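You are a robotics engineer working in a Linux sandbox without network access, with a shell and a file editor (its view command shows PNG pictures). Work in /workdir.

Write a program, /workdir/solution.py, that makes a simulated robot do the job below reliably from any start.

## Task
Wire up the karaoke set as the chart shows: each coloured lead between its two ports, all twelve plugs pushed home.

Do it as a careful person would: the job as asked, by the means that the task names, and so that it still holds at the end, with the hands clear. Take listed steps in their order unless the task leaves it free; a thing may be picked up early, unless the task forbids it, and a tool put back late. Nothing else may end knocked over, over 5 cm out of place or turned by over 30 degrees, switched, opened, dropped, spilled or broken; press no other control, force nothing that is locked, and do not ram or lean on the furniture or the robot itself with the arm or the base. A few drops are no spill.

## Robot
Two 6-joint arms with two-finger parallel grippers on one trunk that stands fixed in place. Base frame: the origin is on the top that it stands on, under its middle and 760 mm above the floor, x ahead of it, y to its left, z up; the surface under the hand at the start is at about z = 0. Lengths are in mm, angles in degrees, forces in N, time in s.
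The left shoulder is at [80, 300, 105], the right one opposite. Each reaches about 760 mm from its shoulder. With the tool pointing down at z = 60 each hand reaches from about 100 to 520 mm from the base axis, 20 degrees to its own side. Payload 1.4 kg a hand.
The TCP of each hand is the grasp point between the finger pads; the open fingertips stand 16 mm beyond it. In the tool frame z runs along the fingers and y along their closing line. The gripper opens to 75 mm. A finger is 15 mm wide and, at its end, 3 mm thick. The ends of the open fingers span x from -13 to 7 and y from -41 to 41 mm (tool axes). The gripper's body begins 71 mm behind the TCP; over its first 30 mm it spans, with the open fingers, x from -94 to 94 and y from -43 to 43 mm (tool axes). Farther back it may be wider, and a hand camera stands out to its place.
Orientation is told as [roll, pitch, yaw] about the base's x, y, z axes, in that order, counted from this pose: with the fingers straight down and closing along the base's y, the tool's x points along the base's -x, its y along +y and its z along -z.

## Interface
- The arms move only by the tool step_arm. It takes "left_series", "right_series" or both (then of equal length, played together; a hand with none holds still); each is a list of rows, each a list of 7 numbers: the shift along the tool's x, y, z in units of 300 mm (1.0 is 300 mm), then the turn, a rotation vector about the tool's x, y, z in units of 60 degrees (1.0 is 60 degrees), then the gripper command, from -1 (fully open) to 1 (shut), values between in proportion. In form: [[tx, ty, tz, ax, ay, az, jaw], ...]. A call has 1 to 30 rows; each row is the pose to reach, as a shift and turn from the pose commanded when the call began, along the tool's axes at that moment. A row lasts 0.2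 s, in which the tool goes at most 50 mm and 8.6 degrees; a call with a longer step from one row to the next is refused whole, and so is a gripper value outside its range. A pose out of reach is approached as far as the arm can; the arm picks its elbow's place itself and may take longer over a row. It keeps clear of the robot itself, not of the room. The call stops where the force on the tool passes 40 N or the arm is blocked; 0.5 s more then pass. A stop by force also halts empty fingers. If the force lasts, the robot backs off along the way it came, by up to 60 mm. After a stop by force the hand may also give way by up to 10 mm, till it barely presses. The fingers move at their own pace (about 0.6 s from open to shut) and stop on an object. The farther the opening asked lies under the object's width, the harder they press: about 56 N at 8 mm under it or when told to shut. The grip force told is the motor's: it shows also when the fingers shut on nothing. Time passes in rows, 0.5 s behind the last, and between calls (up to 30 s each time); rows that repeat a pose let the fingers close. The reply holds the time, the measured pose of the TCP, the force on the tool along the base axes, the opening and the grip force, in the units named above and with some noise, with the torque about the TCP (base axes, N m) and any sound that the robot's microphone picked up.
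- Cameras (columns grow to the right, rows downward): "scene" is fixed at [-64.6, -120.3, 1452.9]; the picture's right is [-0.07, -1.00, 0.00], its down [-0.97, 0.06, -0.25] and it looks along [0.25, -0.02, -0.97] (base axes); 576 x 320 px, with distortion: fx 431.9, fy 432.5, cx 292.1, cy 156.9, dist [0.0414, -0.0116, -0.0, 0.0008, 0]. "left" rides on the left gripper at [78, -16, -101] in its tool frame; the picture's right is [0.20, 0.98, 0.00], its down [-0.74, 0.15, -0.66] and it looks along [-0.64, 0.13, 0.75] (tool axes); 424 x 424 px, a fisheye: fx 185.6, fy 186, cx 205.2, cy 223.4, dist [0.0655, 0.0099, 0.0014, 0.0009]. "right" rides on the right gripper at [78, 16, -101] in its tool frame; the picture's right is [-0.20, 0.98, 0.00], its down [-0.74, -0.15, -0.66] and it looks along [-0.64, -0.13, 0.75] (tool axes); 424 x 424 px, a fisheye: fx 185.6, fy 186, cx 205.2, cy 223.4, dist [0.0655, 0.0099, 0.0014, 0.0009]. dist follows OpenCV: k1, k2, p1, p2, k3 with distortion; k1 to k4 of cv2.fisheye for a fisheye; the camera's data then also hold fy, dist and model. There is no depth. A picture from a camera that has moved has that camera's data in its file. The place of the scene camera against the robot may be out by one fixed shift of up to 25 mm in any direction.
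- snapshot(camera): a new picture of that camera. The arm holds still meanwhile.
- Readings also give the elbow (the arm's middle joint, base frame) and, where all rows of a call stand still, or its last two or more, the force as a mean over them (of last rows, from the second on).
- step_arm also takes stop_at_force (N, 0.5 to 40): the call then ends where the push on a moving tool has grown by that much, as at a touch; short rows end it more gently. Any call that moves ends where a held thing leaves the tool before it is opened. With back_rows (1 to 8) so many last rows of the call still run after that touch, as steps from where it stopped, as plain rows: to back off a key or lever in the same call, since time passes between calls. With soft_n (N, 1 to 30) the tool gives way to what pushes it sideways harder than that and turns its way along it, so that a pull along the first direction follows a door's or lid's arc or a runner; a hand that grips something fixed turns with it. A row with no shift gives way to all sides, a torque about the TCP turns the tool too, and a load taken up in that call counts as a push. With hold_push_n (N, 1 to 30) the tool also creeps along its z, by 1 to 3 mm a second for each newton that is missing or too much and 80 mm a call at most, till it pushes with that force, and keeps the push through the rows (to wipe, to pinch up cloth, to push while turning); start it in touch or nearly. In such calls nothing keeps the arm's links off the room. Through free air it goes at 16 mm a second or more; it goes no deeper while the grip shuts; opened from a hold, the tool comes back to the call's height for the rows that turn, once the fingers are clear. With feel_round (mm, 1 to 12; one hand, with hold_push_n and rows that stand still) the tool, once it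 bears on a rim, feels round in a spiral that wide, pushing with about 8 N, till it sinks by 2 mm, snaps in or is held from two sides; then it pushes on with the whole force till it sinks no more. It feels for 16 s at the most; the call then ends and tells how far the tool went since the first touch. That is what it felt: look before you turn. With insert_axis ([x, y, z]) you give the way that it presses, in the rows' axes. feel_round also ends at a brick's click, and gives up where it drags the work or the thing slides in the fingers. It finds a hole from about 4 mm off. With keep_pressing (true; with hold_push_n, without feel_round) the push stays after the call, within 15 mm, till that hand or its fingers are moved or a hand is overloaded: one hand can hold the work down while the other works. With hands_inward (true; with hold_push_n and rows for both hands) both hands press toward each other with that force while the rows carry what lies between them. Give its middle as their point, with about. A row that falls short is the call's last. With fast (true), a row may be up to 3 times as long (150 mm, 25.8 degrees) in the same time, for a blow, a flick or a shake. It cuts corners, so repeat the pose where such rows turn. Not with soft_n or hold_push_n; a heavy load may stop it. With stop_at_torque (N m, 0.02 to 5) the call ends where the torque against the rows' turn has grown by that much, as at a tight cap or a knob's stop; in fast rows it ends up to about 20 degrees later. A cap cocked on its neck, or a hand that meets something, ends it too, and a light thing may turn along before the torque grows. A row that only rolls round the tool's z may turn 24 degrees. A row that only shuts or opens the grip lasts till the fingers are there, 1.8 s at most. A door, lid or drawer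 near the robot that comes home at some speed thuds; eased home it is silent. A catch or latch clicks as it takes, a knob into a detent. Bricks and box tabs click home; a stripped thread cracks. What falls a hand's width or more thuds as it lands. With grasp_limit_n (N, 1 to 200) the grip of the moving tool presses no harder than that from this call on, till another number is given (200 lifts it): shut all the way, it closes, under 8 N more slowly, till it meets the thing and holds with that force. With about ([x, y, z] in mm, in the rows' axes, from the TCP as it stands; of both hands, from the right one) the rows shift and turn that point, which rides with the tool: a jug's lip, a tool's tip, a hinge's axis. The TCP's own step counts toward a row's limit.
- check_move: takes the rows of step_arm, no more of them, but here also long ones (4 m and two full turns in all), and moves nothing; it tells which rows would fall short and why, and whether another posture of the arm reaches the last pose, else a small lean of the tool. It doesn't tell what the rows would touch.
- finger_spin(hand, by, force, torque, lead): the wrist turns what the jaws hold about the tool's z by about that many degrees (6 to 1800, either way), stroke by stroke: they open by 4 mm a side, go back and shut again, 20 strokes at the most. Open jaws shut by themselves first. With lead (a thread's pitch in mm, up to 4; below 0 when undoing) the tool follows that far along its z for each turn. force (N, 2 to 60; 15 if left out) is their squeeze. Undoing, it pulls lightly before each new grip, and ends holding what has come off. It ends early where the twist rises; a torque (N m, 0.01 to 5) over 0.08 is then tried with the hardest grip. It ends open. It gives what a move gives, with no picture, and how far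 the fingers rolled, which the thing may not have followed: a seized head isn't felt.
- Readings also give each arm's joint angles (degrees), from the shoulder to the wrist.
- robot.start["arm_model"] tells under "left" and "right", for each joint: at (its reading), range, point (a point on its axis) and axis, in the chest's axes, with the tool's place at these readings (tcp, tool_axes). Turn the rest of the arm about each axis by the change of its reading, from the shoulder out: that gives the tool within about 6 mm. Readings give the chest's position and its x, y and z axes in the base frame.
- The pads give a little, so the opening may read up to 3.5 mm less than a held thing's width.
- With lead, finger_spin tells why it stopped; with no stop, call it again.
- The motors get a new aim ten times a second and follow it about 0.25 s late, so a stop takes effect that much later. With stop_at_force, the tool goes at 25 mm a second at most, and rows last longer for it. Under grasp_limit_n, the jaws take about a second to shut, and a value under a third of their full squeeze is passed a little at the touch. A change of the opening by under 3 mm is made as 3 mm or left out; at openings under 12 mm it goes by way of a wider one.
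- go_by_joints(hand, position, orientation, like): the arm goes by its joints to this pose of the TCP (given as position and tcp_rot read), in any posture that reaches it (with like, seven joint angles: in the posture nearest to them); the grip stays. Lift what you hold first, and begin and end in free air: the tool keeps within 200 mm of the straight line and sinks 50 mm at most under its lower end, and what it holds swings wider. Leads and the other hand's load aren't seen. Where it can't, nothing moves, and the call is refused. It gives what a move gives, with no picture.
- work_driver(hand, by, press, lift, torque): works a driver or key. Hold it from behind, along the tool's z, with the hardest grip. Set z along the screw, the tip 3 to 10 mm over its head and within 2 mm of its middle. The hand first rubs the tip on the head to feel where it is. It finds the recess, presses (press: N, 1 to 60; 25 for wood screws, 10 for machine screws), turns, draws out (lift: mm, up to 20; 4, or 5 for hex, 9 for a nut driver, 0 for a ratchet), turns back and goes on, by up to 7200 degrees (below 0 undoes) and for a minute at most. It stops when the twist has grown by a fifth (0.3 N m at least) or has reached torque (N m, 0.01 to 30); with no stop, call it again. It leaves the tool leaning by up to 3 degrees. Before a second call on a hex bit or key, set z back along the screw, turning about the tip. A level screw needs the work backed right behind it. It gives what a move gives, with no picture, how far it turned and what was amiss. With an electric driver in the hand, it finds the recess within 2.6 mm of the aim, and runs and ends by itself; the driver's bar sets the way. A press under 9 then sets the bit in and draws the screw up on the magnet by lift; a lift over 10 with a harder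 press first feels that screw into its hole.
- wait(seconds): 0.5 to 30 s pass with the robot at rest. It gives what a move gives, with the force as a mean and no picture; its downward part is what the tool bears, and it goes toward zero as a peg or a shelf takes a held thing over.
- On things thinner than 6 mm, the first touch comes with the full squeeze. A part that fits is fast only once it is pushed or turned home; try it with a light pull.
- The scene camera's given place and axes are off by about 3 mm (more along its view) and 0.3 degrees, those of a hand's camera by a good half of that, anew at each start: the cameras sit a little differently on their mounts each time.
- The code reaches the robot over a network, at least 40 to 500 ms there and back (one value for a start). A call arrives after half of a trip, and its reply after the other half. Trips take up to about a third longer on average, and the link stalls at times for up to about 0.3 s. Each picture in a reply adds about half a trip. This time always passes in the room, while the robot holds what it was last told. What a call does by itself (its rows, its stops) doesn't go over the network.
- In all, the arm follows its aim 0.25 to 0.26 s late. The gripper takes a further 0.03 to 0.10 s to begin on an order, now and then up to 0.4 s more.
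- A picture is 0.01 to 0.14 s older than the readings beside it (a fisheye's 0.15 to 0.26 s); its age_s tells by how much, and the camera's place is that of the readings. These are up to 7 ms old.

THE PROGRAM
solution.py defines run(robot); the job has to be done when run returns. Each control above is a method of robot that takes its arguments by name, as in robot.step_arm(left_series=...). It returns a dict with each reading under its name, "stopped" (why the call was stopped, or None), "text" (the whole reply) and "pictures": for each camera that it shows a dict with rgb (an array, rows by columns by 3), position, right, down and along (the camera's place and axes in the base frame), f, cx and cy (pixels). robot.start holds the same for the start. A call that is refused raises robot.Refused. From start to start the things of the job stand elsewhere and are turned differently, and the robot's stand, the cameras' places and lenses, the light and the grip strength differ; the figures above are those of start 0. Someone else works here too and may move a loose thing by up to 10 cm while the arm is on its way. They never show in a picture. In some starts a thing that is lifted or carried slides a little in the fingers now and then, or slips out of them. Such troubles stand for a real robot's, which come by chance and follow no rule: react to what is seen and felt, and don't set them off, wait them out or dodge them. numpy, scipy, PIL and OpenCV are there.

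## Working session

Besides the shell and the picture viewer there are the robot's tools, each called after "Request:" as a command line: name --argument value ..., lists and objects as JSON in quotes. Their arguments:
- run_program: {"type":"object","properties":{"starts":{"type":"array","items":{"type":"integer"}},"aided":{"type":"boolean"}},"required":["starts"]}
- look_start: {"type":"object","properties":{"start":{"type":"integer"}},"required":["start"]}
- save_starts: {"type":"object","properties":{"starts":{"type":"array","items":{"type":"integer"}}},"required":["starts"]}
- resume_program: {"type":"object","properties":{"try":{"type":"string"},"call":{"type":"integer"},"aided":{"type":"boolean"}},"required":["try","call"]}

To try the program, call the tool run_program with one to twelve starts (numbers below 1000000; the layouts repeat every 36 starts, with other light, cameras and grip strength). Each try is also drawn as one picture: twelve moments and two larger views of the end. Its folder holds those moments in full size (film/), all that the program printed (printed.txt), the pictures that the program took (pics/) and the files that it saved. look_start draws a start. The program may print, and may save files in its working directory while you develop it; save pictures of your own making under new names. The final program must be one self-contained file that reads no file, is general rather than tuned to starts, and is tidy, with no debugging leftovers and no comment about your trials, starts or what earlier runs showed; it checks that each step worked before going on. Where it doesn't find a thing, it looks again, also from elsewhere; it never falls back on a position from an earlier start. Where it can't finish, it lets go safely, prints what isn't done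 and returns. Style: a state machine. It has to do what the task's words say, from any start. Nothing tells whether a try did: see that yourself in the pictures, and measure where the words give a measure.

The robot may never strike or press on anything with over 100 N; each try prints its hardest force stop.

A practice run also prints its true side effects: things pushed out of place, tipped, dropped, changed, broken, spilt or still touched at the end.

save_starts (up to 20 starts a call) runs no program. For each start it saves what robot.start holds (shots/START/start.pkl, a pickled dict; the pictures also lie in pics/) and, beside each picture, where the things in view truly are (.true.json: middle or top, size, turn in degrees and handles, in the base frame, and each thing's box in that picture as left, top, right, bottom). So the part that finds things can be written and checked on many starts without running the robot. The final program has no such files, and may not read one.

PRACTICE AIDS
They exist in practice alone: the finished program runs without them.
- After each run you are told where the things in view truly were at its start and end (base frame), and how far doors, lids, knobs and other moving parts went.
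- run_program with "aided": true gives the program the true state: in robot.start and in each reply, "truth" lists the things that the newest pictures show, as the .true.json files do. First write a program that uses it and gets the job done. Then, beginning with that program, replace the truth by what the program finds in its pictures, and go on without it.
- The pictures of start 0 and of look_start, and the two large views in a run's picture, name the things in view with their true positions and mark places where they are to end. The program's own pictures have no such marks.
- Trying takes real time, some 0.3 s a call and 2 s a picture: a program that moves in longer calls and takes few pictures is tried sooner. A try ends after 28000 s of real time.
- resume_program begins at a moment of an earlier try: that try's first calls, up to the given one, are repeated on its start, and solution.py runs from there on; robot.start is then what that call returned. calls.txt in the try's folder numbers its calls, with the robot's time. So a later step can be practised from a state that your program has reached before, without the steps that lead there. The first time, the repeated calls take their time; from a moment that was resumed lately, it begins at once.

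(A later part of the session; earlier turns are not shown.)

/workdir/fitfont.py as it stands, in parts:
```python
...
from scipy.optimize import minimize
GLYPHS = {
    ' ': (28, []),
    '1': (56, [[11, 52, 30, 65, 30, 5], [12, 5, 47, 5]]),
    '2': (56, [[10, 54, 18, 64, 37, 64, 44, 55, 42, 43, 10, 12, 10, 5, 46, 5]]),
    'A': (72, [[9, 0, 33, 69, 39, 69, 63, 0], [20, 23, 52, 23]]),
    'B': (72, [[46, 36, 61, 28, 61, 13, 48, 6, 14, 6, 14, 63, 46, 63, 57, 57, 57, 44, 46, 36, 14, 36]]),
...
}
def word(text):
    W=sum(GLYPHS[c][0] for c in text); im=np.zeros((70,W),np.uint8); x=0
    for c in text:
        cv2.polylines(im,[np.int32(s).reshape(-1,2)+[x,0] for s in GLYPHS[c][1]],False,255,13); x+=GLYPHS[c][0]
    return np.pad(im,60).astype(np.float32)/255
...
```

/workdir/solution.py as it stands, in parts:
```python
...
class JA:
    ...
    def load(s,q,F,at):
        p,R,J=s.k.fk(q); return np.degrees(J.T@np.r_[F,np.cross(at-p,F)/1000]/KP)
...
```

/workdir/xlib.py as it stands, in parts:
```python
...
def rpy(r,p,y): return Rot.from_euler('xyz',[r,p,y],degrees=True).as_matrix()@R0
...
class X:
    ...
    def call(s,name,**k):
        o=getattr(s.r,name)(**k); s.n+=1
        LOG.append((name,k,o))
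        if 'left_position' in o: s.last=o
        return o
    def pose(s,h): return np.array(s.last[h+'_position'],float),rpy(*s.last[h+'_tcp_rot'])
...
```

View /workdir/v/a.png

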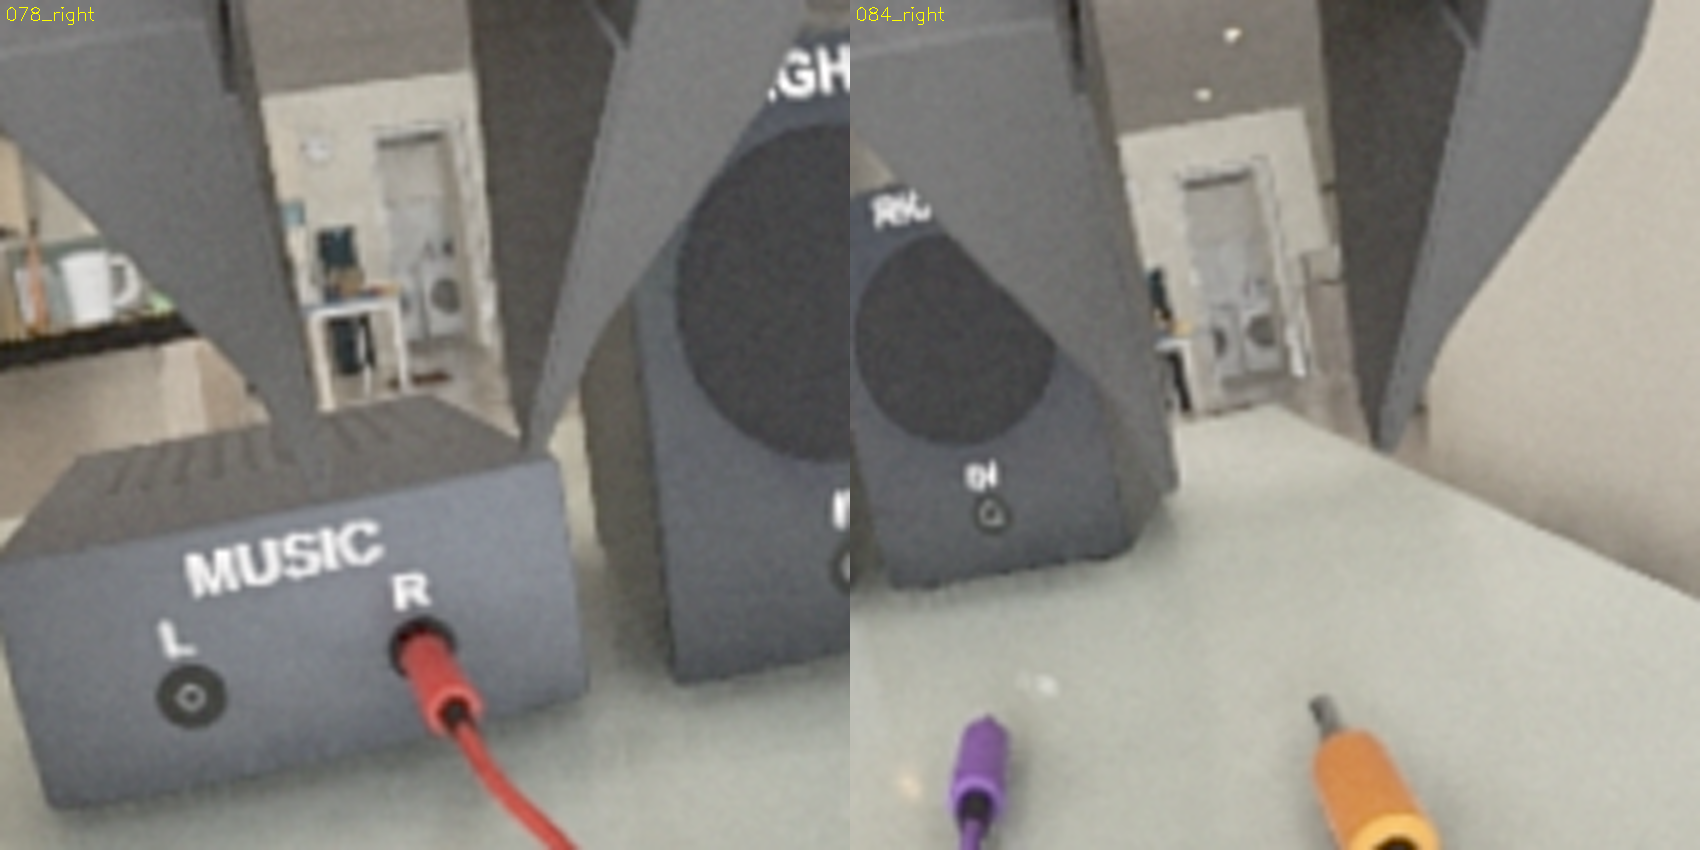

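```bash
mkdir -p /workdir/src && cd /workdir && cat > src/10_geometry.py <<'EOF'
# ---------------------------------------------------------------- geometry

UP = np.array([0.0, 0.0, 1.0])
TOOL_DOWN = np.diag([-1.0, 1.0, -1.0])


def unit(vector):
    return vector / np.linalg.norm(vector, axis=-1, keepdims=True)


def turn(degrees):
    """The rotation matrix of a rotation vector."""
    return Rotation.from_rotvec(np.array(degrees, float), degrees=True).as_matrix()


def turn_of(matrix):
    """The rotation vector of a rotation matrix."""
    return Rotation.from_matrix(matrix).as_rotvec(degrees=True)


def tool_axes(tilt, yaw):
    """Axes of a tool that faces along yaw, its fingers swung forward by tilt."""
    return turn([0, 0, yaw]) @ turn([0, -tilt, 0]) @ TOOL_DOWN


def heading(yaw):
    return np.array([math.cos(math.radians(yaw)), math.sin(math.radians(yaw)), 0.0])


def yaw_of(vector):
    return math.degrees(math.atan2(vector[1], vector[0]))


def between(corners, count=5):
    """The corners of a convex body together with points on all lines between them."""
    corners = np.array(corners, float)
    share = np.linspace(0, 1, count)[:, None, None, None]
    return (corners[:, None] * share + corners[None] * (1 - share)).reshape(-1, 3)


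def disc(radius):
    return cv2.getStructuringElement(cv2.MORPH_ELLIPSE, (2 * radius + 1, 2 * radius + 1))


def peak_offset(before, top, after):
    """Where a parabola through three samples peaks, counted from the middle one."""
    return (before - after) / min(2 * (before - 2 * top + after), -1e-9)


def robust_fit(misfit, prior, start):
    """Minimises |misfit(x)|^2 + |prior(x)|^2, discounting outliers among the misfits.

    Returns x, its covariance and the misfits that remain."""
    x = np.array(start, float)
    steps = 1e-3 * np.eye(len(x))
    for scale in (12, 6, 3, 2, 2, 2):
        def stacked(at):
            return np.concatenate([misfit(at), prior(at)])

        rest, values = misfit(x), stacked(x)
        weight = np.ones(len(values))
        weight[:len(rest)] = 1 / (1 + (rest / scale) ** 2)
        slope = np.array([stacked(x + step) - values for step in steps]).T / 1e-3
        covariance = np.linalg.inv(slope.T @ (weight[:, None] * slope))
        x -= covariance @ slope.T @ (weight * values)
    return x, covariance, misfit(x)


EOF
cat > src/20_view.py <<'EOF'
# ---------------------------------------------------------------- pictures

TABLE_TONE = np.array([140.0, 143.0, 128.0])
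HUES = {"red": 3, "orange": 24, "yellow": 46, "green": 127, "blue": 220, "purple": 275}
COLOURS = list(HUES)
FINGER_PARTS = [
    [(5, 0, 17.5), (5, 3, 17.5), (-7, 0, 16), (-7, 3, 16), (4, 0, -7), (4, 9, -7), (-24, 0, -7), (-24, 4, -7)],
    [(4, 0, -7), (4, 9, -7), (-24, 0, -7), (-24, 4, -7), (5, 3, -52), (5, 25, -52), (-45, 0, -34),
     (-45, 8, -34), (5, 26, -68), (-60, 0, -45)],
]


class View:
    """A hand camera's picture, placed where the arm's readings say that it was taken."""

    def __init__(self, picture, position, axes, opening):
        self.tool_position, self.tool_axes = position, axes
        self.eye = np.array(picture["position"], float)
        left, _, right = np.linalg.svd(np.array([picture[name] for name in ("right", "down", "along")], float).T)
        self.axes = left @ right
        self.focal = np.array([picture["f"], picture["fy"]])
        self.centre = np.array([picture["cx"], picture["cy"]])
        self.lens = np.poly1d([*picture["dist"][::-1], 1.0])
        rgb = np.asarray(picture["rgb"], np.float32)
        pixels = np.dstack(np.meshgrid(np.arange(rgb.shape[1]), np.arange(rgb.shape[0])))
        self.hidden = self._gripper_mask(pixels, opening)
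        self.rgb = self._balanced(rgb, pixels)
        self.grey = self.rgb.mean(axis=2)
        self.colour = self._colour_labels()

    def project(self, points):
        seen = (np.asarray(points, float) - self.eye) @ self.axes
        aside = np.hypot(seen[..., 0], seen[..., 1]) + 1e-9
        angle = np.arctan2(aside, seen[..., 2])
        return seen[..., :2] * (angle * self.lens(angle ** 2) / aside)[..., None] * self.focal + self.centre

    def ray(self, pixels):
        flat = (np.asarray(pixels, float) - self.centre) / self.focal
        radius = np.hypot(flat[..., 0], flat[..., 1]) + 1e-9
        angles = np.linspace(0, 1.8, 2000)
        angle = np.interp(radius, angles * self.lens(angles ** 2), angles)
        seen = np.concatenate([flat * (np.sin(angle) / radius)[..., None], np.cos(angle)[..., None]], axis=-1)
        return seen @ self.axes.T

    @staticmethod
    def sample(image, pixels):
        smooth = image.dtype == np.float32
        return cv2.remap(image, pixels.astype(np.float32), None, cv2.INTER_CUBIC if smooth else cv2.INTER_NEAREST,
                         borderMode=cv2.BORDER_REPLICATE)

    def cover(self, mask, corners):
        """Paints the outline of a convex body into mask."""
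        outline = cv2.convexHull(np.int32(np.round(self.project(between(corners)) * 8)))
        cv2.fillConvexPoly(mask, outline, 1, cv2.LINE_8, 3)

    def _gripper_mask(self, pixels, opening):
        """Marks the pixels that show the hand itself or lie outside the lens's circle."""
        mask = np.uint8(np.linalg.norm(pixels - self.centre, axis=2) > 1.21 * self.focal[0])
        mask[[0, -1]] = mask[:, [0, -1]] = 1
        half = max(38, opening / 2 + 20)
        parts = [(np.array(part) + [0, opening / 2, 0]) * [1, side, 1] for part in FINGER_PARTS for side in (1, -1)]
        parts.append(list(product((2, -94), (half, -half), (-65, -85))))
        parts.append(list(product((-14, -74), (32, -32), (-80, -220))))
        for part in parts:
            self.cover(mask, self.tool_position + np.array(part) @ self.tool_axes.T)
        return cv2.dilate(mask, disc(2))

    def _balanced(self, rgb, pixels):
        """Takes out the camera's brightness and colour cast, going by the table top."""
        thinned = np.s_[::4, ::4]
        table = (self.ray(pixels[thinned])[..., 2] < -0.6) & (self.hidden[thinned] == 0)
        tones = rgb[thinned][table]
        tones = tones[tones.sum(axis=1) > 0.6 * np.percentile(tones.sum(axis=1), 70)]
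        return rgb * np.float32(TABLE_TONE / np.maximum(np.median(tones, axis=0), 1))

    def _colour_labels(self):
        """Per pixel, 1 + the index of the lead colour that it shows, or 0."""
        hue, saturation, value = cv2.split(cv2.cvtColor(cv2.GaussianBlur(self.rgb, (0, 0), 0.6), cv2.COLOR_RGB2HSV))
        off = np.abs((hue[..., None] - np.float32(list(HUES.values())) + 180) % 360 - 180)
        nearest = off.argmin(axis=2)
        needed = np.where(nearest <= COLOURS.index("yellow"), 0.5, 0.36)
        vivid = (saturation > needed) & (saturation * value > 18) & (off.min(axis=2) < 30)
        return np.uint8(np.where(vivid, nearest + 1, 0))


EOF
python3 - <<'EOF'
import re
s=open('/workdir/fitfont.py').read()
g=s[s.index('GLYPHS = {'):s.index('def word')].replace("'",'"')
open('/workdir/src/30_faces.py','w').write('''# ---------------------------------------------------------------- the boxes

# Capitals as pen strokes, 69 high: the width of each and its lines as x, y, x, y, ...
'''+g+'''PORT_HEIGHT = 30.0
ART_SCALE = 2
ART_MARGIN = 20


def lettering(text):
    """The text in white on black, capitals 69 pixels high, the first row at the foot."""
    image = np.zeros((70, sum(GLYPHS[letter][0] for letter in text)), np.uint8)
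    left = 0
    for letter in text:
        width, strokes = GLYPHS[letter]
        cv2.polylines(image, [np.int32(stroke).reshape(-1, 2) + [left, 0] for stroke in strokes], False, 255, 13)
        left += width
    return np.float32(image) / 255


class Panel:
    """What the front of a box looks like, in mm: a to the right and b up from the middle of its row of ports."""

    def __init__(self, half_width, foot, top, depth, ports, words, tones, cone=None):
        self.half_width, self.foot, self.top, self.depth = half_width, foot, top, depth
        self.ports, self.tones = {label: a for label, (a, _) in ports.items()}, tones
        self.corner = np.array([-round(half_width), round(foot)]) - ART_MARGIN
        size = (np.array([round(half_width), round(top)]) + ART_MARGIN - self.corner) * ART_SCALE + 1
        self.grid = np.dstack(np.meshgrid(*map(np.arange, size))) / ART_SCALE + self.corner
        self.art = np.ones(size[::-1], np.float32)
        self.patches, self.edges = [], []
        for a, bore in ports.values():
            self._paint_disc((a, 0), 9, tones["socket"])
            self._paint_disc((a, 0), bore + 1.4, tones["ring"])
            self._paint_disc((a, 0), bore, tones["socket"] * 0.7)
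            self.patches.append(((a, 0), (11, 11)))
        for word in words:
            self._paint_word(*word)
        for a in np.linspace(12 - half_width, half_width - 12, round(half_width / 10)):
            self.edges += [((a, foot), (0, -1)), ((a, top), (0, 1))]
        for b in np.linspace(foot + 12, top - 12, round((top - foot) / 20)):
            self.edges += [((-half_width, b), (-1, 0)), ((half_width, b), (1, 0))]
        if cone:
            b, radius = cone
            self._paint_disc((0, b), radius, tones["cone"])
            for angle in np.radians(np.arange(0, 360, 30)):
                self.patches.append(((radius * math.cos(angle), b + radius * math.sin(angle)), (7, 7)))

    def _paint_disc(self, centre, radius, tone):
        inside = (radius - np.linalg.norm(self.grid - centre, axis=2)) * ART_SCALE + 0.5
        self.art += np.float32(np.clip(inside, 0, 1) * (tone - self.art))

    def _paint_word(self, text, a, b, height):
        image, scale = np.pad(lettering(text), 20), 69 / height
        place = (self.grid - (a, b)) * scale + (np.array(image.shape[::-1]) - 1) / 2
        ink = cv2.remap(cv2.GaussianBlur(image, (0, 0), 0.2 * scale), np.float32(place), None, cv2.INTER_LINEAR)
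        self.art += ink * (self.tones["ink"] - self.art)
        width = (image.shape[1] - 40) / scale
        count = math.ceil(width / 24)
        for piece in range(count):
            self.patches.append(((a + width * ((piece + 0.5) / count - 0.5), b), (width / count / 2 + 2, height / 2 + 2)))

    def window(self, centre, half):
        """The slice of the art round a place."""
        low, high = (np.round((np.array(centre) + side * np.array(half) - self.corner) * ART_SCALE).astype(int)
                     for side in (-1, 1))
        return np.s_[low[1]:high[1] + 1, low[0]:high[0] + 1]


LARGE_BORE, SMALL_BORE = 3.3, 1.8
LIGHT_PANEL = {"ink": 0.2, "socket": 0.15, "ring": 0.55}
GREY_PANEL = {"ink": 2.7, "socket": 0.45, "ring": 1.15}
DARK_PANEL = {"ink": 3.5, "socket": 0.7, "ring": 1.6, "cone": 0.6}


def source_panel(title, labels, bore):
    words = [(title, -0.25, 32.2, 10.55), (labels[0], -30.25, 17, 9), (labels[1], 29.75, 17, 9)]
    return Panel(74.3, -24.5, 44.4, 130, {labels[0]: (-30, bore), labels[1]: (30, bore)}, words, GREY_PANEL)


def speaker_panel(title):
    words = [(title, -0.25, 131.7, 10.6), ("IN", -0.25, 17, 8.8)]
    return Panel(54.2, -24.6, 144.6, 120, {"IN": (0, LARGE_BORE)}, words, DARK_PANEL, cone=(75, 44.5))


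def mixer_panel():
    ports = {"OUT L": (-100, LARGE_BORE), "MIC 1": (-60, LARGE_BORE), "MIC 2": (-20, LARGE_BORE),
             "MUSIC L": (20, SMALL_BORE), "MUSIC R": (60, SMALL_BORE), "OUT R": (100, LARGE_BORE)}
    heights = {"OUT": 8.0, "MIC": 8.55, "MUSIC": 5.8}
    words = [(label, a - 0.25, 16.8, heights[label.split()[0]]) for label, (a, _) in ports.items()]
    return Panel(123.5, -23.5, 63.5, 110, ports, words + [("ECHO MIXER", -0.25, 51.7, 10.5)], LIGHT_PANEL)


PANELS = {"MIXER": mixer_panel(), "LEFT": speaker_panel("LEFT"), "RIGHT": speaker_panel("RIGHT"),
          "MICS": source_panel("MICS", "AB", LARGE_BORE), "MUSIC": source_panel("MUSIC", "LR", SMALL_BORE)}


class Box:
    """Where a box's front is, as one arm sees it.

    The pose is the middle of the row of ports and three angles: roll, pitch and the yaw of the way in."""

    def __init__(self, name, pose):
        self.name, self.panel = name, PANELS[name]
        self.pose = np.array(pose, float)
        self.covariance = np.diag([20.0, 20, 20, 3, 3, 8]) ** 2
        self.seen_from = None
        self.score = 0.0

    @staticmethod
    def frame(pose):
        """The front's origin and its axes to the right, up and inward."""
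        inward, left, up = Rotation.from_euler("xyz", pose[3:], degrees=True).as_matrix().T
        return pose[:3], -left, up, inward

    @property
    def inward(self):
        return self.frame(self.pose)[3]

    def place(self, ab):
        origin, right, up, _ = self.frame(self.pose)
        ab = np.asarray(ab, float)
        return origin + ab[..., :1] * right + ab[..., 1:] * up

    def port(self, label):
        return self.place([self.panel.ports[label], 0])

    def corners(self):
        panel = self.panel
        front = self.place(list(product((-panel.half_width, panel.half_width), (panel.foot, panel.top))))
        return np.vstack([front, front + panel.depth * self.inward])

    def track(self, view, reach, others=()):
        """Corrects the pose by a new picture, looking up to reach mm off. Tells whether the front was seen."""
        trial = copy.copy(self)
        level = np.array([0, 0, PORT_HEIGHT, 0, 0, 0])
        if self.seen_from is None:
            expected = np.where([1, 1, 0, 0, 0, 1], self.pose, level)
            covariance = np.diag([30.0, 30, 10, 3, 3, 10]) ** 2
        else:
            moved = np.linalg.norm(view.eye - self.seen_from)
            expected = self.pose
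            covariance = self.covariance + np.diag([0.7 + 0.04 * moved] * 3 + [0.3 + 0.012 * moved] * 3) ** 2
        stiffness = np.linalg.cholesky(np.linalg.inv(covariance)).T
        blind = view.hidden | cv2.dilate(np.uint8(view.colour > 0), disc(2))
        for other in others:
            corners = other.corners()
            depth = (corners - self.pose[:3]) @ self.inward
            if depth.min() < -5:
                view.cover(blind, corners - np.maximum(depth, 0)[:, None] * self.inward)
        for radius in [r for r in (16, 8) if r < 2 * reach] + [4, 2.5]:
            marks, score = trial._marks(view, blind, radius)
            if score < 0.6 or len(marks) < 4:
                return False
            places, rays, weights = map(np.array, zip(*marks))

            def misfit(pose):
                origin, right, up, inward = self.frame(pose)
                hits = view.eye - origin + rays * ((origin - view.eye) @ inward / (rays @ inward))[:, None]
                return np.sum((hits @ np.array([right, up]).T - places) * weights, axis=1)

            trial.pose, trial.covariance, rest = robust_fit(misfit, lambda pose: stiffness @ (pose - expected), trial.pose)
        if np.mean(np.abs(rest) < 3) < 0.6:
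            return False
        self.pose, self.covariance, self.seen_from, self.score = trial.pose, trial.covariance, view.eye, score
        return True

    def _marks(self, view, blind, radius):
        """Finds print and edges near where they are expected.

        Each mark is a place on the panel, the ray that shows it and the direction and weight in which it counts."""
        panel = self.panel
        pixels = view.project(self.place(panel.grid))
        image, clear = view.sample(view.grey, pixels), view.sample(blind, pixels) == 0
        found, score = [], 0.0
        for centre, half in panel.patches:
            match = self._match_patch(image, clear, centre, half, radius, self._grain(view, centre))
            if match:
                likeness, shift, directions = match
                found += [(centre, shift, direction) for direction in directions]
                score += likeness ** 2 * len(directions) / 2
        if radius <= 8:
            for centre, outward in panel.edges:
                shift = self._match_edge(view, image, clear, centre, np.array(outward), radius)
                if shift is not None:
                    found.append((centre, shift, 0.6 * np.array(outward)))
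        return [(centre, unit(self.place(centre + shift) - view.eye),
                 direction / math.hypot(0.12, 0.15 * self._grain(view, centre)))
                for centre, shift, direction in found], score

    def _grain(self, view, place):
        """How many mm of the panel one pixel covers."""
        sight = self.place(place) - view.eye
        return np.linalg.norm(sight) / view.focal[0] / math.sqrt(max(unit(sight) @ self.inward, 0.01))

    def _match_patch(self, image, clear, centre, half, radius, grain):
        panel = self.panel
        window, margin = panel.window(centre, half), round(radius * ART_SCALE)
        around = tuple(slice(part.start - margin, part.stop + margin) for part in window)
        if grain > 3.2 or clear[window].mean() < 0.25:
            return None
        art = cv2.GaussianBlur(panel.art[around], (0, 0), 0.7 * grain * ART_SCALE)
        middle = np.s_[margin:-margin, margin:-margin]
        if radius > 4:
            scores = cv2.matchTemplate(image[around], art[middle], cv2.TM_CCOEFF_NORMED)
        else:
            scores = cv2.matchTemplate(art, image[window], cv2.TM_CCOEFF_NORMED, mask=np.uint8(clear[window]))[::-1, ::-1]
        scores = np.where(np.abs(scores) <= 1, scores, 0)
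        steps = np.arange(-margin, margin + 1) / margin
        row, column = np.unravel_index(np.argmax(scores - 0.05 * np.add.outer(steps ** 2, steps ** 2)), scores.shape)
        if not (0 < row < 2 * margin and 0 < column < 2 * margin) or scores[row, column] < 0.7:
            return None
        near = scores[row - 1:row + 2, column - 1:column + 2]
        slope = np.array([near[1, 2] - near[1, 0], near[2, 1] - near[0, 1]]) / 2
        twist = (near[0, 0] + near[2, 2] - near[0, 2] - near[2, 0]) / 4
        bend = -np.array([[near[1, 0] + near[1, 2] - 2 * near[1, 1], twist], [twist, near[0, 1] + near[2, 1] - 2 * near[1, 1]]])
        sharpness, axes = np.linalg.eigh(bend)
        firm = [(value, axis) for value, axis in zip(sharpness, axes.T) if value > max(0.15 * sharpness[1], 1e-4)]
        fine = sum(axis * np.clip(slope @ axis / value, -1, 1) for value, axis in firm)
        trust = math.sqrt(clear[window].mean()) * min(1.0, 0.35 / math.sqrt(1.001 - near[1, 1] ** 2))
        return near[1, 1], (np.array([column, row]) - margin + fine) / ART_SCALE, [trust * axis for _, axis in firm]

    def _match_edge(self, view, image, clear, centre, outward, radius):
        _, right, up, inward = self.frame(self.pose)
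        sight, grain = view.eye - self.place(centre), self._grain(view, centre)
        wall = self.panel.depth * (sight @ (outward[0] * right + outward[1] * up)) / (self.panel.depth - sight @ inward)
        window = self.panel.window(centre, np.where(outward == 0, 7, radius + 1.5))
        if grain > 3.2 or not clear[window].all() or 0 < wall < radius + 3:
            return None
        profile = image[window].mean(axis=abs(outward[1]))[::outward.sum()]
        step = np.gradient(cv2.GaussianBlur(profile[None], (0, 0), 1.0)[0]) * ART_SCALE * grain
        step = -step if self.panel.tones["ink"] < 1 else np.abs(step)
        best = 2 + int(np.argmax(step[2:-2]))
        rivals = step[np.abs(np.arange(len(step)) - best) > 2.5 * grain * ART_SCALE]
        if best in (2, len(step) - 3) or step[best] < 5 or rivals.max(initial=0) > 0.6 * step[best]:
            return None
        return self.panel.grid[window].mean(axis=(0, 1)) - centre + outward * (
            best + peak_offset(*step[best - 1:best + 2]) - (len(step) - 1) / 2) / ART_SCALE


''')
EOF
cat > src/00_head.py <<'EOF'
"""Wires up the karaoke set."""
import copy
import math
from itertools import product

import cv2
import numpy as np
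from scipy.spatial.transform import Rotation

EOF
cat > build.sh <<'EOF'
#!/bin/bash
# build.sh [extra files...] : sol.py = the modules; solution.py = sol.py + extras
cd /workdir; cat src/*.py > sol.py; cat sol.py "$@" > solution.py
EOF
chmod +x build.sh; cat src/*.py > sol.py
cat > dv.py <<'EOF'
import pickle, numpy as np, cv2, time
from sol import *
from xlib import rpy
np.set_printoptions(precision=2,suppress=True,linewidth=200)
def loadviews(run,first=None):
    L=pickle.load(open(f'runs/{run}/log.pkl','rb')); out=[]; last=None
    for k,(n,a,o) in enumerate(L):
        if 'left_position' in o: last=o
        for h,p in o.get('pictures',{}).items():
            if h=='scene': continue
            v=View(p,np.array(last[h+'_position']),rpy(*last[h+'_tcp_rot']),last[h+'_width'])
            v.h=h; v.call=k; v.read=last; v.truth=o.get('truth'); v.raw=p['rgb']; out.append(v)
    return out
def canvas(v,S=3): return cv2.resize(np.uint8(255*np.clip(v.rgb[...,::-1]/230,0,1)**.8),None,fx=S,fy=S,interpolation=cv2.INTER_CUBIC)
def poly(im,uv,S,col=(0,0,255),closed=False): cv2.polylines(im,[np.int32(((np.asarray(uv)+.5)*S-.5)*16)],closed,col,1,cv2.LINE_AA,4)
def drawbox(im,v,b,S,col=(0,0,255)):
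    p=b.panel; t=np.linspace(0,1,12)[:,None]; c=np.array([(-p.half_width,p.foot),(p.half_width,p.foot),(p.half_width,p.top),(-p.half_width,p.top)])
    poly(im,v.project(b.place(np.vstack([c[i]*(1-t)+c[(i+1)%4]*t for i in range(4)]))),S,col)
    t=np.linspace(0,6.283,24)
    for a in p.ports.values(): poly(im,v.project(b.place(np.c_[a+9*np.cos(t),9*np.sin(t)])),S,col)
B18={'LEFT':(438.4,182.8,-.6),'MICS':(423.4,28.6,0),'MIXER':(358.5,-201.3,-.3),'MUSIC':(455.1,-426,-.5),'RIGHT':(461.3,-582.1,-10.1)}
def box18(n): x,y,a=B18[n]; return Box(n,[x,y,30,0,0,a])
def plugs_true(T):
    return [(t['name'].split()[0],np.array(t['centre']),heading(t['yaw']+90)*np.sin(np.radians(t['tilt']))-UP*np.cos(np.radians(t['tilt'])),t['size']) for t in T or [] if 'plug' in t['name']]
EOF
cat > t1.py <<'EOF'
from dv import *
V=loadviews('005_start18')[2:]
for v in V:
    bs={n:box18(n) for n in B18}
    for n,b in bs.items():
        if np.linalg.norm(b.pose[:3]-v.eye)>400: continue
        t=time.time(); p0=b.pose.copy(); ok=b.track(v,16,[box18(m) for m in B18 if m!=n])
        if ok: print(v.call,v.h[0],v.eye.round(),n,b.pose-p0,np.sqrt(np.diag(b.covariance)),'%.1f'%b.score,'%.2fs'%(time.time()-t))
        else: print(v.call,v.h[0],v.eye.round(),n,'--')
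EOF
python3 t1.py
```

```text
3 l [192. 280. 239.] LEFT [ 2.94  0.3   0.63  0.37 -2.17 -0.69] [0.91 0.5  0.75 0.35 0.4  0.44] 4.7 0.12s
4 r [ 192. -281.  238.] MIXER [ 1.84  1.54  0.59 -0.51 -0.77  1.42] [0.18 0.11 0.22 0.1  0.13 0.09] 19.9 0.20s
4 r [ 192. -281.  238.] MUSIC [ 7.57  2.88  3.47 -0.05 -0.27  1.02] [2.15 1.16 1.56 0.56 0.7  0.86] 3.4 0.07s
6 l [210. 184. 200.] LEFT [ 2.61 -3.98  1.03 -0.76 -1.46 -0.91] [0.4  0.21 0.25 0.12 0.32 0.41] 7.5 0.13s
6 l [210. 184. 200.] MICS [-0.36 -4.1   2.35 -0.58 -0.14 -1.62] [0.79 0.63 0.6  0.25 0.36 0.33] 5.2 0.08s
7 r [ 193. -194.  203.] MICS [-4.65  5.34  5.06  0.06 -0.47 -0.02] [1.48 1.64 1.04 0.27 0.49 0.34] 5.1 0.08s
7 r [ 193. -194.  203.] MIXER [ 1.71  5.3   1.94  0.28 -0.21  1.42] [0.13 0.06 0.14 0.09 0.15 0.08] 20.2 0.19s
7 r [ 193. -194.  203.] MUSIC [7.09 6.76 1.42 0.92 1.05 0.85] [2.42 2.19 1.39 0.34 0.67 0.53] 5.4 0.08s
9 l [203. 187. 118.] LEFT [ 1.64 -2.92  1.77 -0.66 -0.09 -1.16] [1.51 0.22 0.44 0.3  0.73 1.73] 2.7 0.09s
9 l [203. 187. 118.] MICS [-4.5  -1.35  3.55  0.1   0.84 -0.41] [0.71 0.55 0.26 0.21 0.49 0.3 ] 5.2 0.07s
10 r [ 179. -193.  118.] MICS [-9.41  1.31  7.24 -0.12 -0.09 -1.33] [1.25 1.26 0.41 0.25 0.55 0.32] 5.1 0.07s
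10 r [ 179. -193.  118.] MIXER [0.15 5.56 3.74 0.4  1.59 1.35] [0.13 0.06 0.07 0.06 0.29 0.1 ] 19.9 0.20s
10 r [ 179. -193.  118.] MUSIC [-6.07 16.05  5.8   0.92  0.02  3.08] [2.33 2.04 0.55 0.38 0.83 0.51] 4.5 0.08s
12 l [235. 166. 106.] LEFT [ 0.78 -2.88  1.73 -1.29 -0.92 -2.19] [0.98 0.23 0.33 0.2  0.5  0.87] 3.5 0.11s
12 l [235. 166. 106.] MICS [-17.48   8.4    6.27   1.99   3.92   3.8 ] [0.78 0.72 0.32 0.24 0.6  0.26] 3.6 0.07s
12 l [235. 166. 106.] MIXER --
13 r [ 170. -277.  126.] MIXER [ 0.25  2.28  2.96 -0.37  0.61  0.95] [0.23 0.09 0.11 0.07 0.32 0.13] 16.8 0.17s
13 r [ 170. -277.  126.] MUSIC [-3.36  8.03  7.33  1.06  1.51  3.02] [1.88 1.09 0.56 0.36 0.93 0.57] 4.3 0.07s
15 l [236. 165. 148.] LEFT [ 3.17 -2.    2.25 -0.53 -1.34 -1.01] [0.28 0.16 0.14 0.1  0.28 0.39] 7.7 0.13s
15 l [236. 165. 148.] MICS [-8.5   2.22  5.65  2.1   7.06  2.11] [0.63 0.53 0.41 0.29 0.52 0.35] 3.5 0.08s
16 r [ 177. -282.  157.] MIXER [ 1.17  0.39  1.9  -0.7  -0.28  0.87] [0.17 0.08 0.11 0.07 0.2  0.1 ] 19.4 0.18s
16 r [ 177. -282.  157.] MUSIC [ 5.99  0.82  4.37 -0.66  2.31  0.01] [2.42 1.36 1.09 0.43 1.04 0.86] 2.7 0.06s
18 l [220.  95. 149.] LEFT [ 1.43 -4.8   0.59 -1.58 -0.33 -1.38] [0.48 0.25 0.23 0.19 0.31 0.37] 6.3 0.12s
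18 l [220.  95. 149.] MICS [-6.55 -3.2   3.78  0.58  8.87 -0.94] [0.9  0.37 0.46 0.31 0.76 0.63] 4.3 0.07s
18 l [220.  95. 149.] MIXER --
19 r [ 174. -174.  121.] MICS [-7.62  5.89  5.21  0.03  1.38 -1.36] [1.11 1.04 0.39 0.27 0.68 0.52] 5.1 0.08s
19 r [ 174. -174.  121.] MIXER [-0.88  5.97  2.67  0.46  1.39  1.48] [0.17 0.07 0.08 0.07 0.33 0.15] 18.0 0.17s
19 r [ 174. -174.  121.] MUSIC --
21 l [212. 233. 151.] LEFT [ 3.43 -0.85  2.41 -0.22 -1.25 -0.5 ] [0.37 0.21 0.15 0.18 0.4  0.66] 6.7 0.11s
21 l [212. 233. 151.] MICS [-1.74  0.9   4.25  0.25 -0.31 -0.76] [0.91 0.91 0.48 0.26 0.43 0.3 ] 5.2 0.08s
22 r [ 171. -144.  187.] MICS [-3.58  9.53  5.51  0.92 -0.03  0.44] [1.02 0.81 0.6  0.25 0.44 0.37] 5.3 0.09s
22 r [ 171. -144.  187.] MIXER [1.18 7.68 1.86 0.94 0.25 1.56] [0.18 0.08 0.15 0.08 0.19 0.1 ] 17.8 0.20s
24 l [196.  88. 228.] LEFT [ 0.43 -7.03  1.38 -0.87 -2.18  0.06] [0.77 0.31 0.65 0.25 0.47 0.76] 5.5 0.12s
24 l [196.  88. 228.] MICS [-0.26 -5.68  3.04 -1.18  0.01 -1.33] [0.7  0.24 0.6  0.41 0.4  0.51] 3.4 0.07s
24 l [196.  88. 228.] MIXER [-4.23 -4.09  8.89 -1.84 -0.43 -0.92] [0.64 1.25 0.87 0.28 0.28 0.24] 9.7 0.15s
25 r [ 194. -421.  199.] MIXER [-3.04 -4.49 -4.41 -1.57 -0.66  1.13] [0.33 0.45 0.35 0.14 0.16 0.13] 17.7 0.16s
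25 r [ 194. -421.  199.] MUSIC [ 1.83 -1.79  1.44 -1.15  0.9   1.18] [0.95 0.17 0.59 0.37 0.59 0.66] 6.2 0.08s
25 r [ 194. -421.  199.] RIGHT --
27 l [214.  76. 120.] LEFT [-69.97 -45.03  20.84  -9.61  -1.11 -12.08] [10.18  1.99  1.65  1.96  2.96  7.  ] 0.8 0.09s
27 l [214.  76. 120.] MICS [-1.72 -5.03  3.61 -1.3   1.56 -0.87] [0.64 0.19 0.26 0.23 0.83 0.53] 3.4 0.07s
27 l [214.  76. 120.] MIXER [-8.14  1.4   8.92 -0.38  0.45 -0.31] [1.31 2.11 1.68 0.61 0.67 0.73] 2.6 0.11s
28 r [ 228. -442.  123.] MIXER [-3.03 -2.94 -6.47 -1.79  0.09  1.19] [0.46 0.88 0.52 0.23 0.4  0.26] 6.8 0.14s
28 r [ 228. -442.  123.] MUSIC [ 1.84 -1.51  0.91 -1.49  1.33  0.89] [0.65 0.13 0.25 0.23 1.04 0.55] 4.5 0.08s
28 r [ 228. -442.  123.] RIGHT --
30 l [221.  16. 111.] LEFT [ -2.7  -10.65   0.64  -2.89  -2.26  -2.45] [1.39 1.02 0.52 0.5  0.47 0.57] 2.4 0.10s
30 l [221.  16. 111.] MICS [-0.24 -6.1   2.7  -1.61  1.08 -1.  ] [0.61 0.12 0.23 0.23 1.25 0.67] 5.2 0.07s
30 l [221.  16. 111.] MIXER [-6.75 -1.28  9.64 -0.8   0.78  0.28] [0.44 0.83 0.45 0.23 0.41 0.37] 5.3 0.12s
31 r [ 232. -423.  137.] MIXER [-3.92 -5.67 -4.69 -2.11 -0.32  0.72] [1.02 1.23 1.79 0.57 0.76 0.74] 2.6 0.11s
31 r [ 232. -423.  137.] MUSIC [ 2.21 -1.76  2.09 -1.55 -1.75  1.13] [0.45 0.11 0.21 0.23 0.61 0.49] 5.2 0.08s
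31 r [ 232. -423.  137.] RIGHT [ 5.06 -2.6   6.29 -1.37  1.07  0.65] [1.09 0.77 0.41 0.25 1.03 0.53] 2.4 0.09s
33 l [224.  15. 134.] LEFT [ 2.5  -6.04 -0.38 -2.27 -0.65 -2.01] [0.97 0.77 0.46 0.34 0.35 0.38] 3.6 0.10s
33 l [224.  15. 134.] MICS [-1.89 -4.29  2.63 -0.56  9.41 -4.8 ] [0.57 0.14 0.27 0.4  0.87 0.75] 4.3 0.08s
33 l [224.  15. 134.] MIXER [-4.4  -3.52  9.23 -1.3   0.67 -0.74] [0.42 0.77 0.44 0.21 0.4  0.29] 7.0 0.13s
34 r [ 209. -513.  138.] MIXER [-3.86 -4.77 -9.13 -1.96 -0.61  1.31] [0.46 1.07 0.37 0.2  0.22 0.19] 11.2 0.15s
34 r [ 209. -513.  138.] MUSIC [ 3.9  -2.06 -1.76 -2.34  0.83  0.99] [1.43 0.5  0.55 0.26 0.91 0.67] 4.4 0.08s
34 r [ 209. -513.  138.] RIGHT [ 0.85 -2.22  6.12 -1.55 -0.48  1.36] [0.67 0.22 0.29 0.24 0.59 0.79] 4.1 0.11s
36 l [208.  84. 131.] LEFT [ 2.6  -5.64  0.51 -2.31 -0.37 -2.05] [0.82 0.42 0.33 0.28 0.38 0.48] 3.7 0.11s
36 l [208.  84. 131.] MICS [ 0.23 -4.51  3.97 -0.86  1.74 -0.64] [0.5  0.17 0.22 0.2  0.58 0.39] 5.0 0.08s
36 l [208.  84. 131.] MIXER [-2.91 -2.87  9.69 -1.44 -0.04 -0.74] [0.43 0.86 0.26 0.14 0.2  0.16] 13.8 0.19s
37 r [ 220. -513.  148.] MIXER --
37 r [ 220. -513.  148.] MUSIC [-1.31 -3.91 -1.98 -1.99 -0.05 -0.28] [0.98 0.43 0.47 0.25 0.67 0.43] 6.3 0.09s
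37 r [ 220. -513.  148.] RIGHT [ 0.8  -3.72  3.68 -2.02 -0.63 -0.27] [0.45 0.25 0.19 0.19 0.39 0.65] 5.7 0.13s
39 l [210. -30. 139.] LEFT --
39 l [210. -30. 139.] MICS [-2.41 -6.77  2.22 -1.75  0.78 -2.53] [0.62 0.17 0.25 0.25 0.75 0.46] 5.3 0.07s
39 l [210. -30. 139.] MIXER [-5.63 -5.34  8.42 -1.6   1.8  -1.26] [0.51 0.47 0.47 0.28 0.52 0.5 ] 5.3 0.11s
40 r [ 243. -604.  110.] MUSIC [-2.69 -3.25 -4.24 -2.2  -1.29  0.48] [0.72 0.65 0.26 0.19 0.44 0.27] 6.2 0.08s
40 r [ 243. -604.  110.] RIGHT [-1.07 -2.77  2.1  -2.59  1.09 -1.5 ] [2.13 0.43 0.67 0.3  2.04 1.34] 3.4 0.10s
42 l [192. -16. 220.] LEFT [10.7  -1.28 -8.66 -2.43  0.42 -1.12] [1.77 1.62 1.36 0.41 0.38 0.53] 3.6 0.11s
42 l [192. -16. 220.] MICS [ 0.51 -7.15  1.7  -2.17  0.95 -2.62] [0.89 0.21 0.71 0.3  0.45 0.44] 5.2 0.09s
42 l [192. -16. 220.] MIXER [-2.71 -5.33  9.3  -1.7   0.39 -0.59] [0.27 0.31 0.29 0.12 0.15 0.11] 18.9 0.21s
43 r [ 234. -604.  144.] MUSIC [-6.13 -7.45 -2.56 -2.17 -0.83 -0.88] [0.92 0.75 0.42 0.2  0.42 0.32] 6.3 0.09s
43 r [ 234. -604.  144.] RIGHT [-1.05 -3.96  2.86 -2.7  -0.33 -0.96] [0.4  0.19 0.16 0.16 0.37 0.44] 6.2 0.11s
45 l [174. 200. 129.] LEFT [ 2.39 -2.25  2.66 -0.79  0.43 -0.2 ] [2.18 0.22 0.68 0.43 1.15 2.3 ] 2.8 0.10s
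45 l [174. 200. 129.] MICS [-5.38  0.11  6.08  0.11  1.07 -0.1 ] [1.24 0.95 0.43 0.25 0.64 0.39] 5.2 0.08s
46 r [ 210. -662.  155.] MUSIC [ -9.7  -10.75  -3.3   -3.08   0.16  -1.2 ] [1.18 1.17 0.57 0.27 0.45 0.32] 6.2 0.09s
46 r [ 210. -662.  155.] RIGHT [-2.46 -4.55  1.16 -2.65 -0.57 -0.57] [0.43 0.29 0.15 0.25 0.37 0.59] 7.3 0.13s
48 l [198. 179. 230.] LEFT [ 0.76 -5.08 -2.86 -1.22 -1.56 -0.03] [1.19 0.26 1.   0.33 0.37 0.74] 4.1 0.11s
48 l [198. 179. 230.] MICS [-4.44 -5.05  2.21 -0.77  0.34 -0.96] [1.83 1.53 1.56 0.43 0.58 0.5 ] 4.2 0.09s
49 r [ 202. -604.  231.] MUSIC [-3.37  0.62 -5.48 -1.93  0.43  0.07] [2.35 1.85 1.75 0.45 0.7  0.55] 5.4 0.08s
49 r [ 202. -604.  231.] RIGHT [-5.24 -0.67  3.17 -2.06 -0.97  1.28] [1.82 0.33 1.47 0.49 0.91 1.3 ] 2.8 0.10s
51 l [172. 125. 271.] LEFT [ 5.44 -6.63  0.9  -1.25 -0.65 -0.52] [0.61 0.3  0.51 0.17 0.31 0.39] 8.8 0.14s
51 l [172. 125. 271.] MICS [ 0.8  -6.52  4.89 -0.65  0.07 -1.22] [1.04 0.49 0.97 0.4  0.4  0.47] 5.2 0.09s
52 r [ 172. -444.  270.] MIXER [-2.06 -6.5  -5.8  -1.8  -0.71  1.39] [0.45 0.64 0.61 0.24 0.19 0.19] 14.3 0.18s
52 r [ 172. -444.  270.] MUSIC [ 4.14 -3.46  0.79 -1.85  0.18  0.58] [0.88 0.16 0.73 0.37 0.44 0.49] 6.3 0.10s
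```

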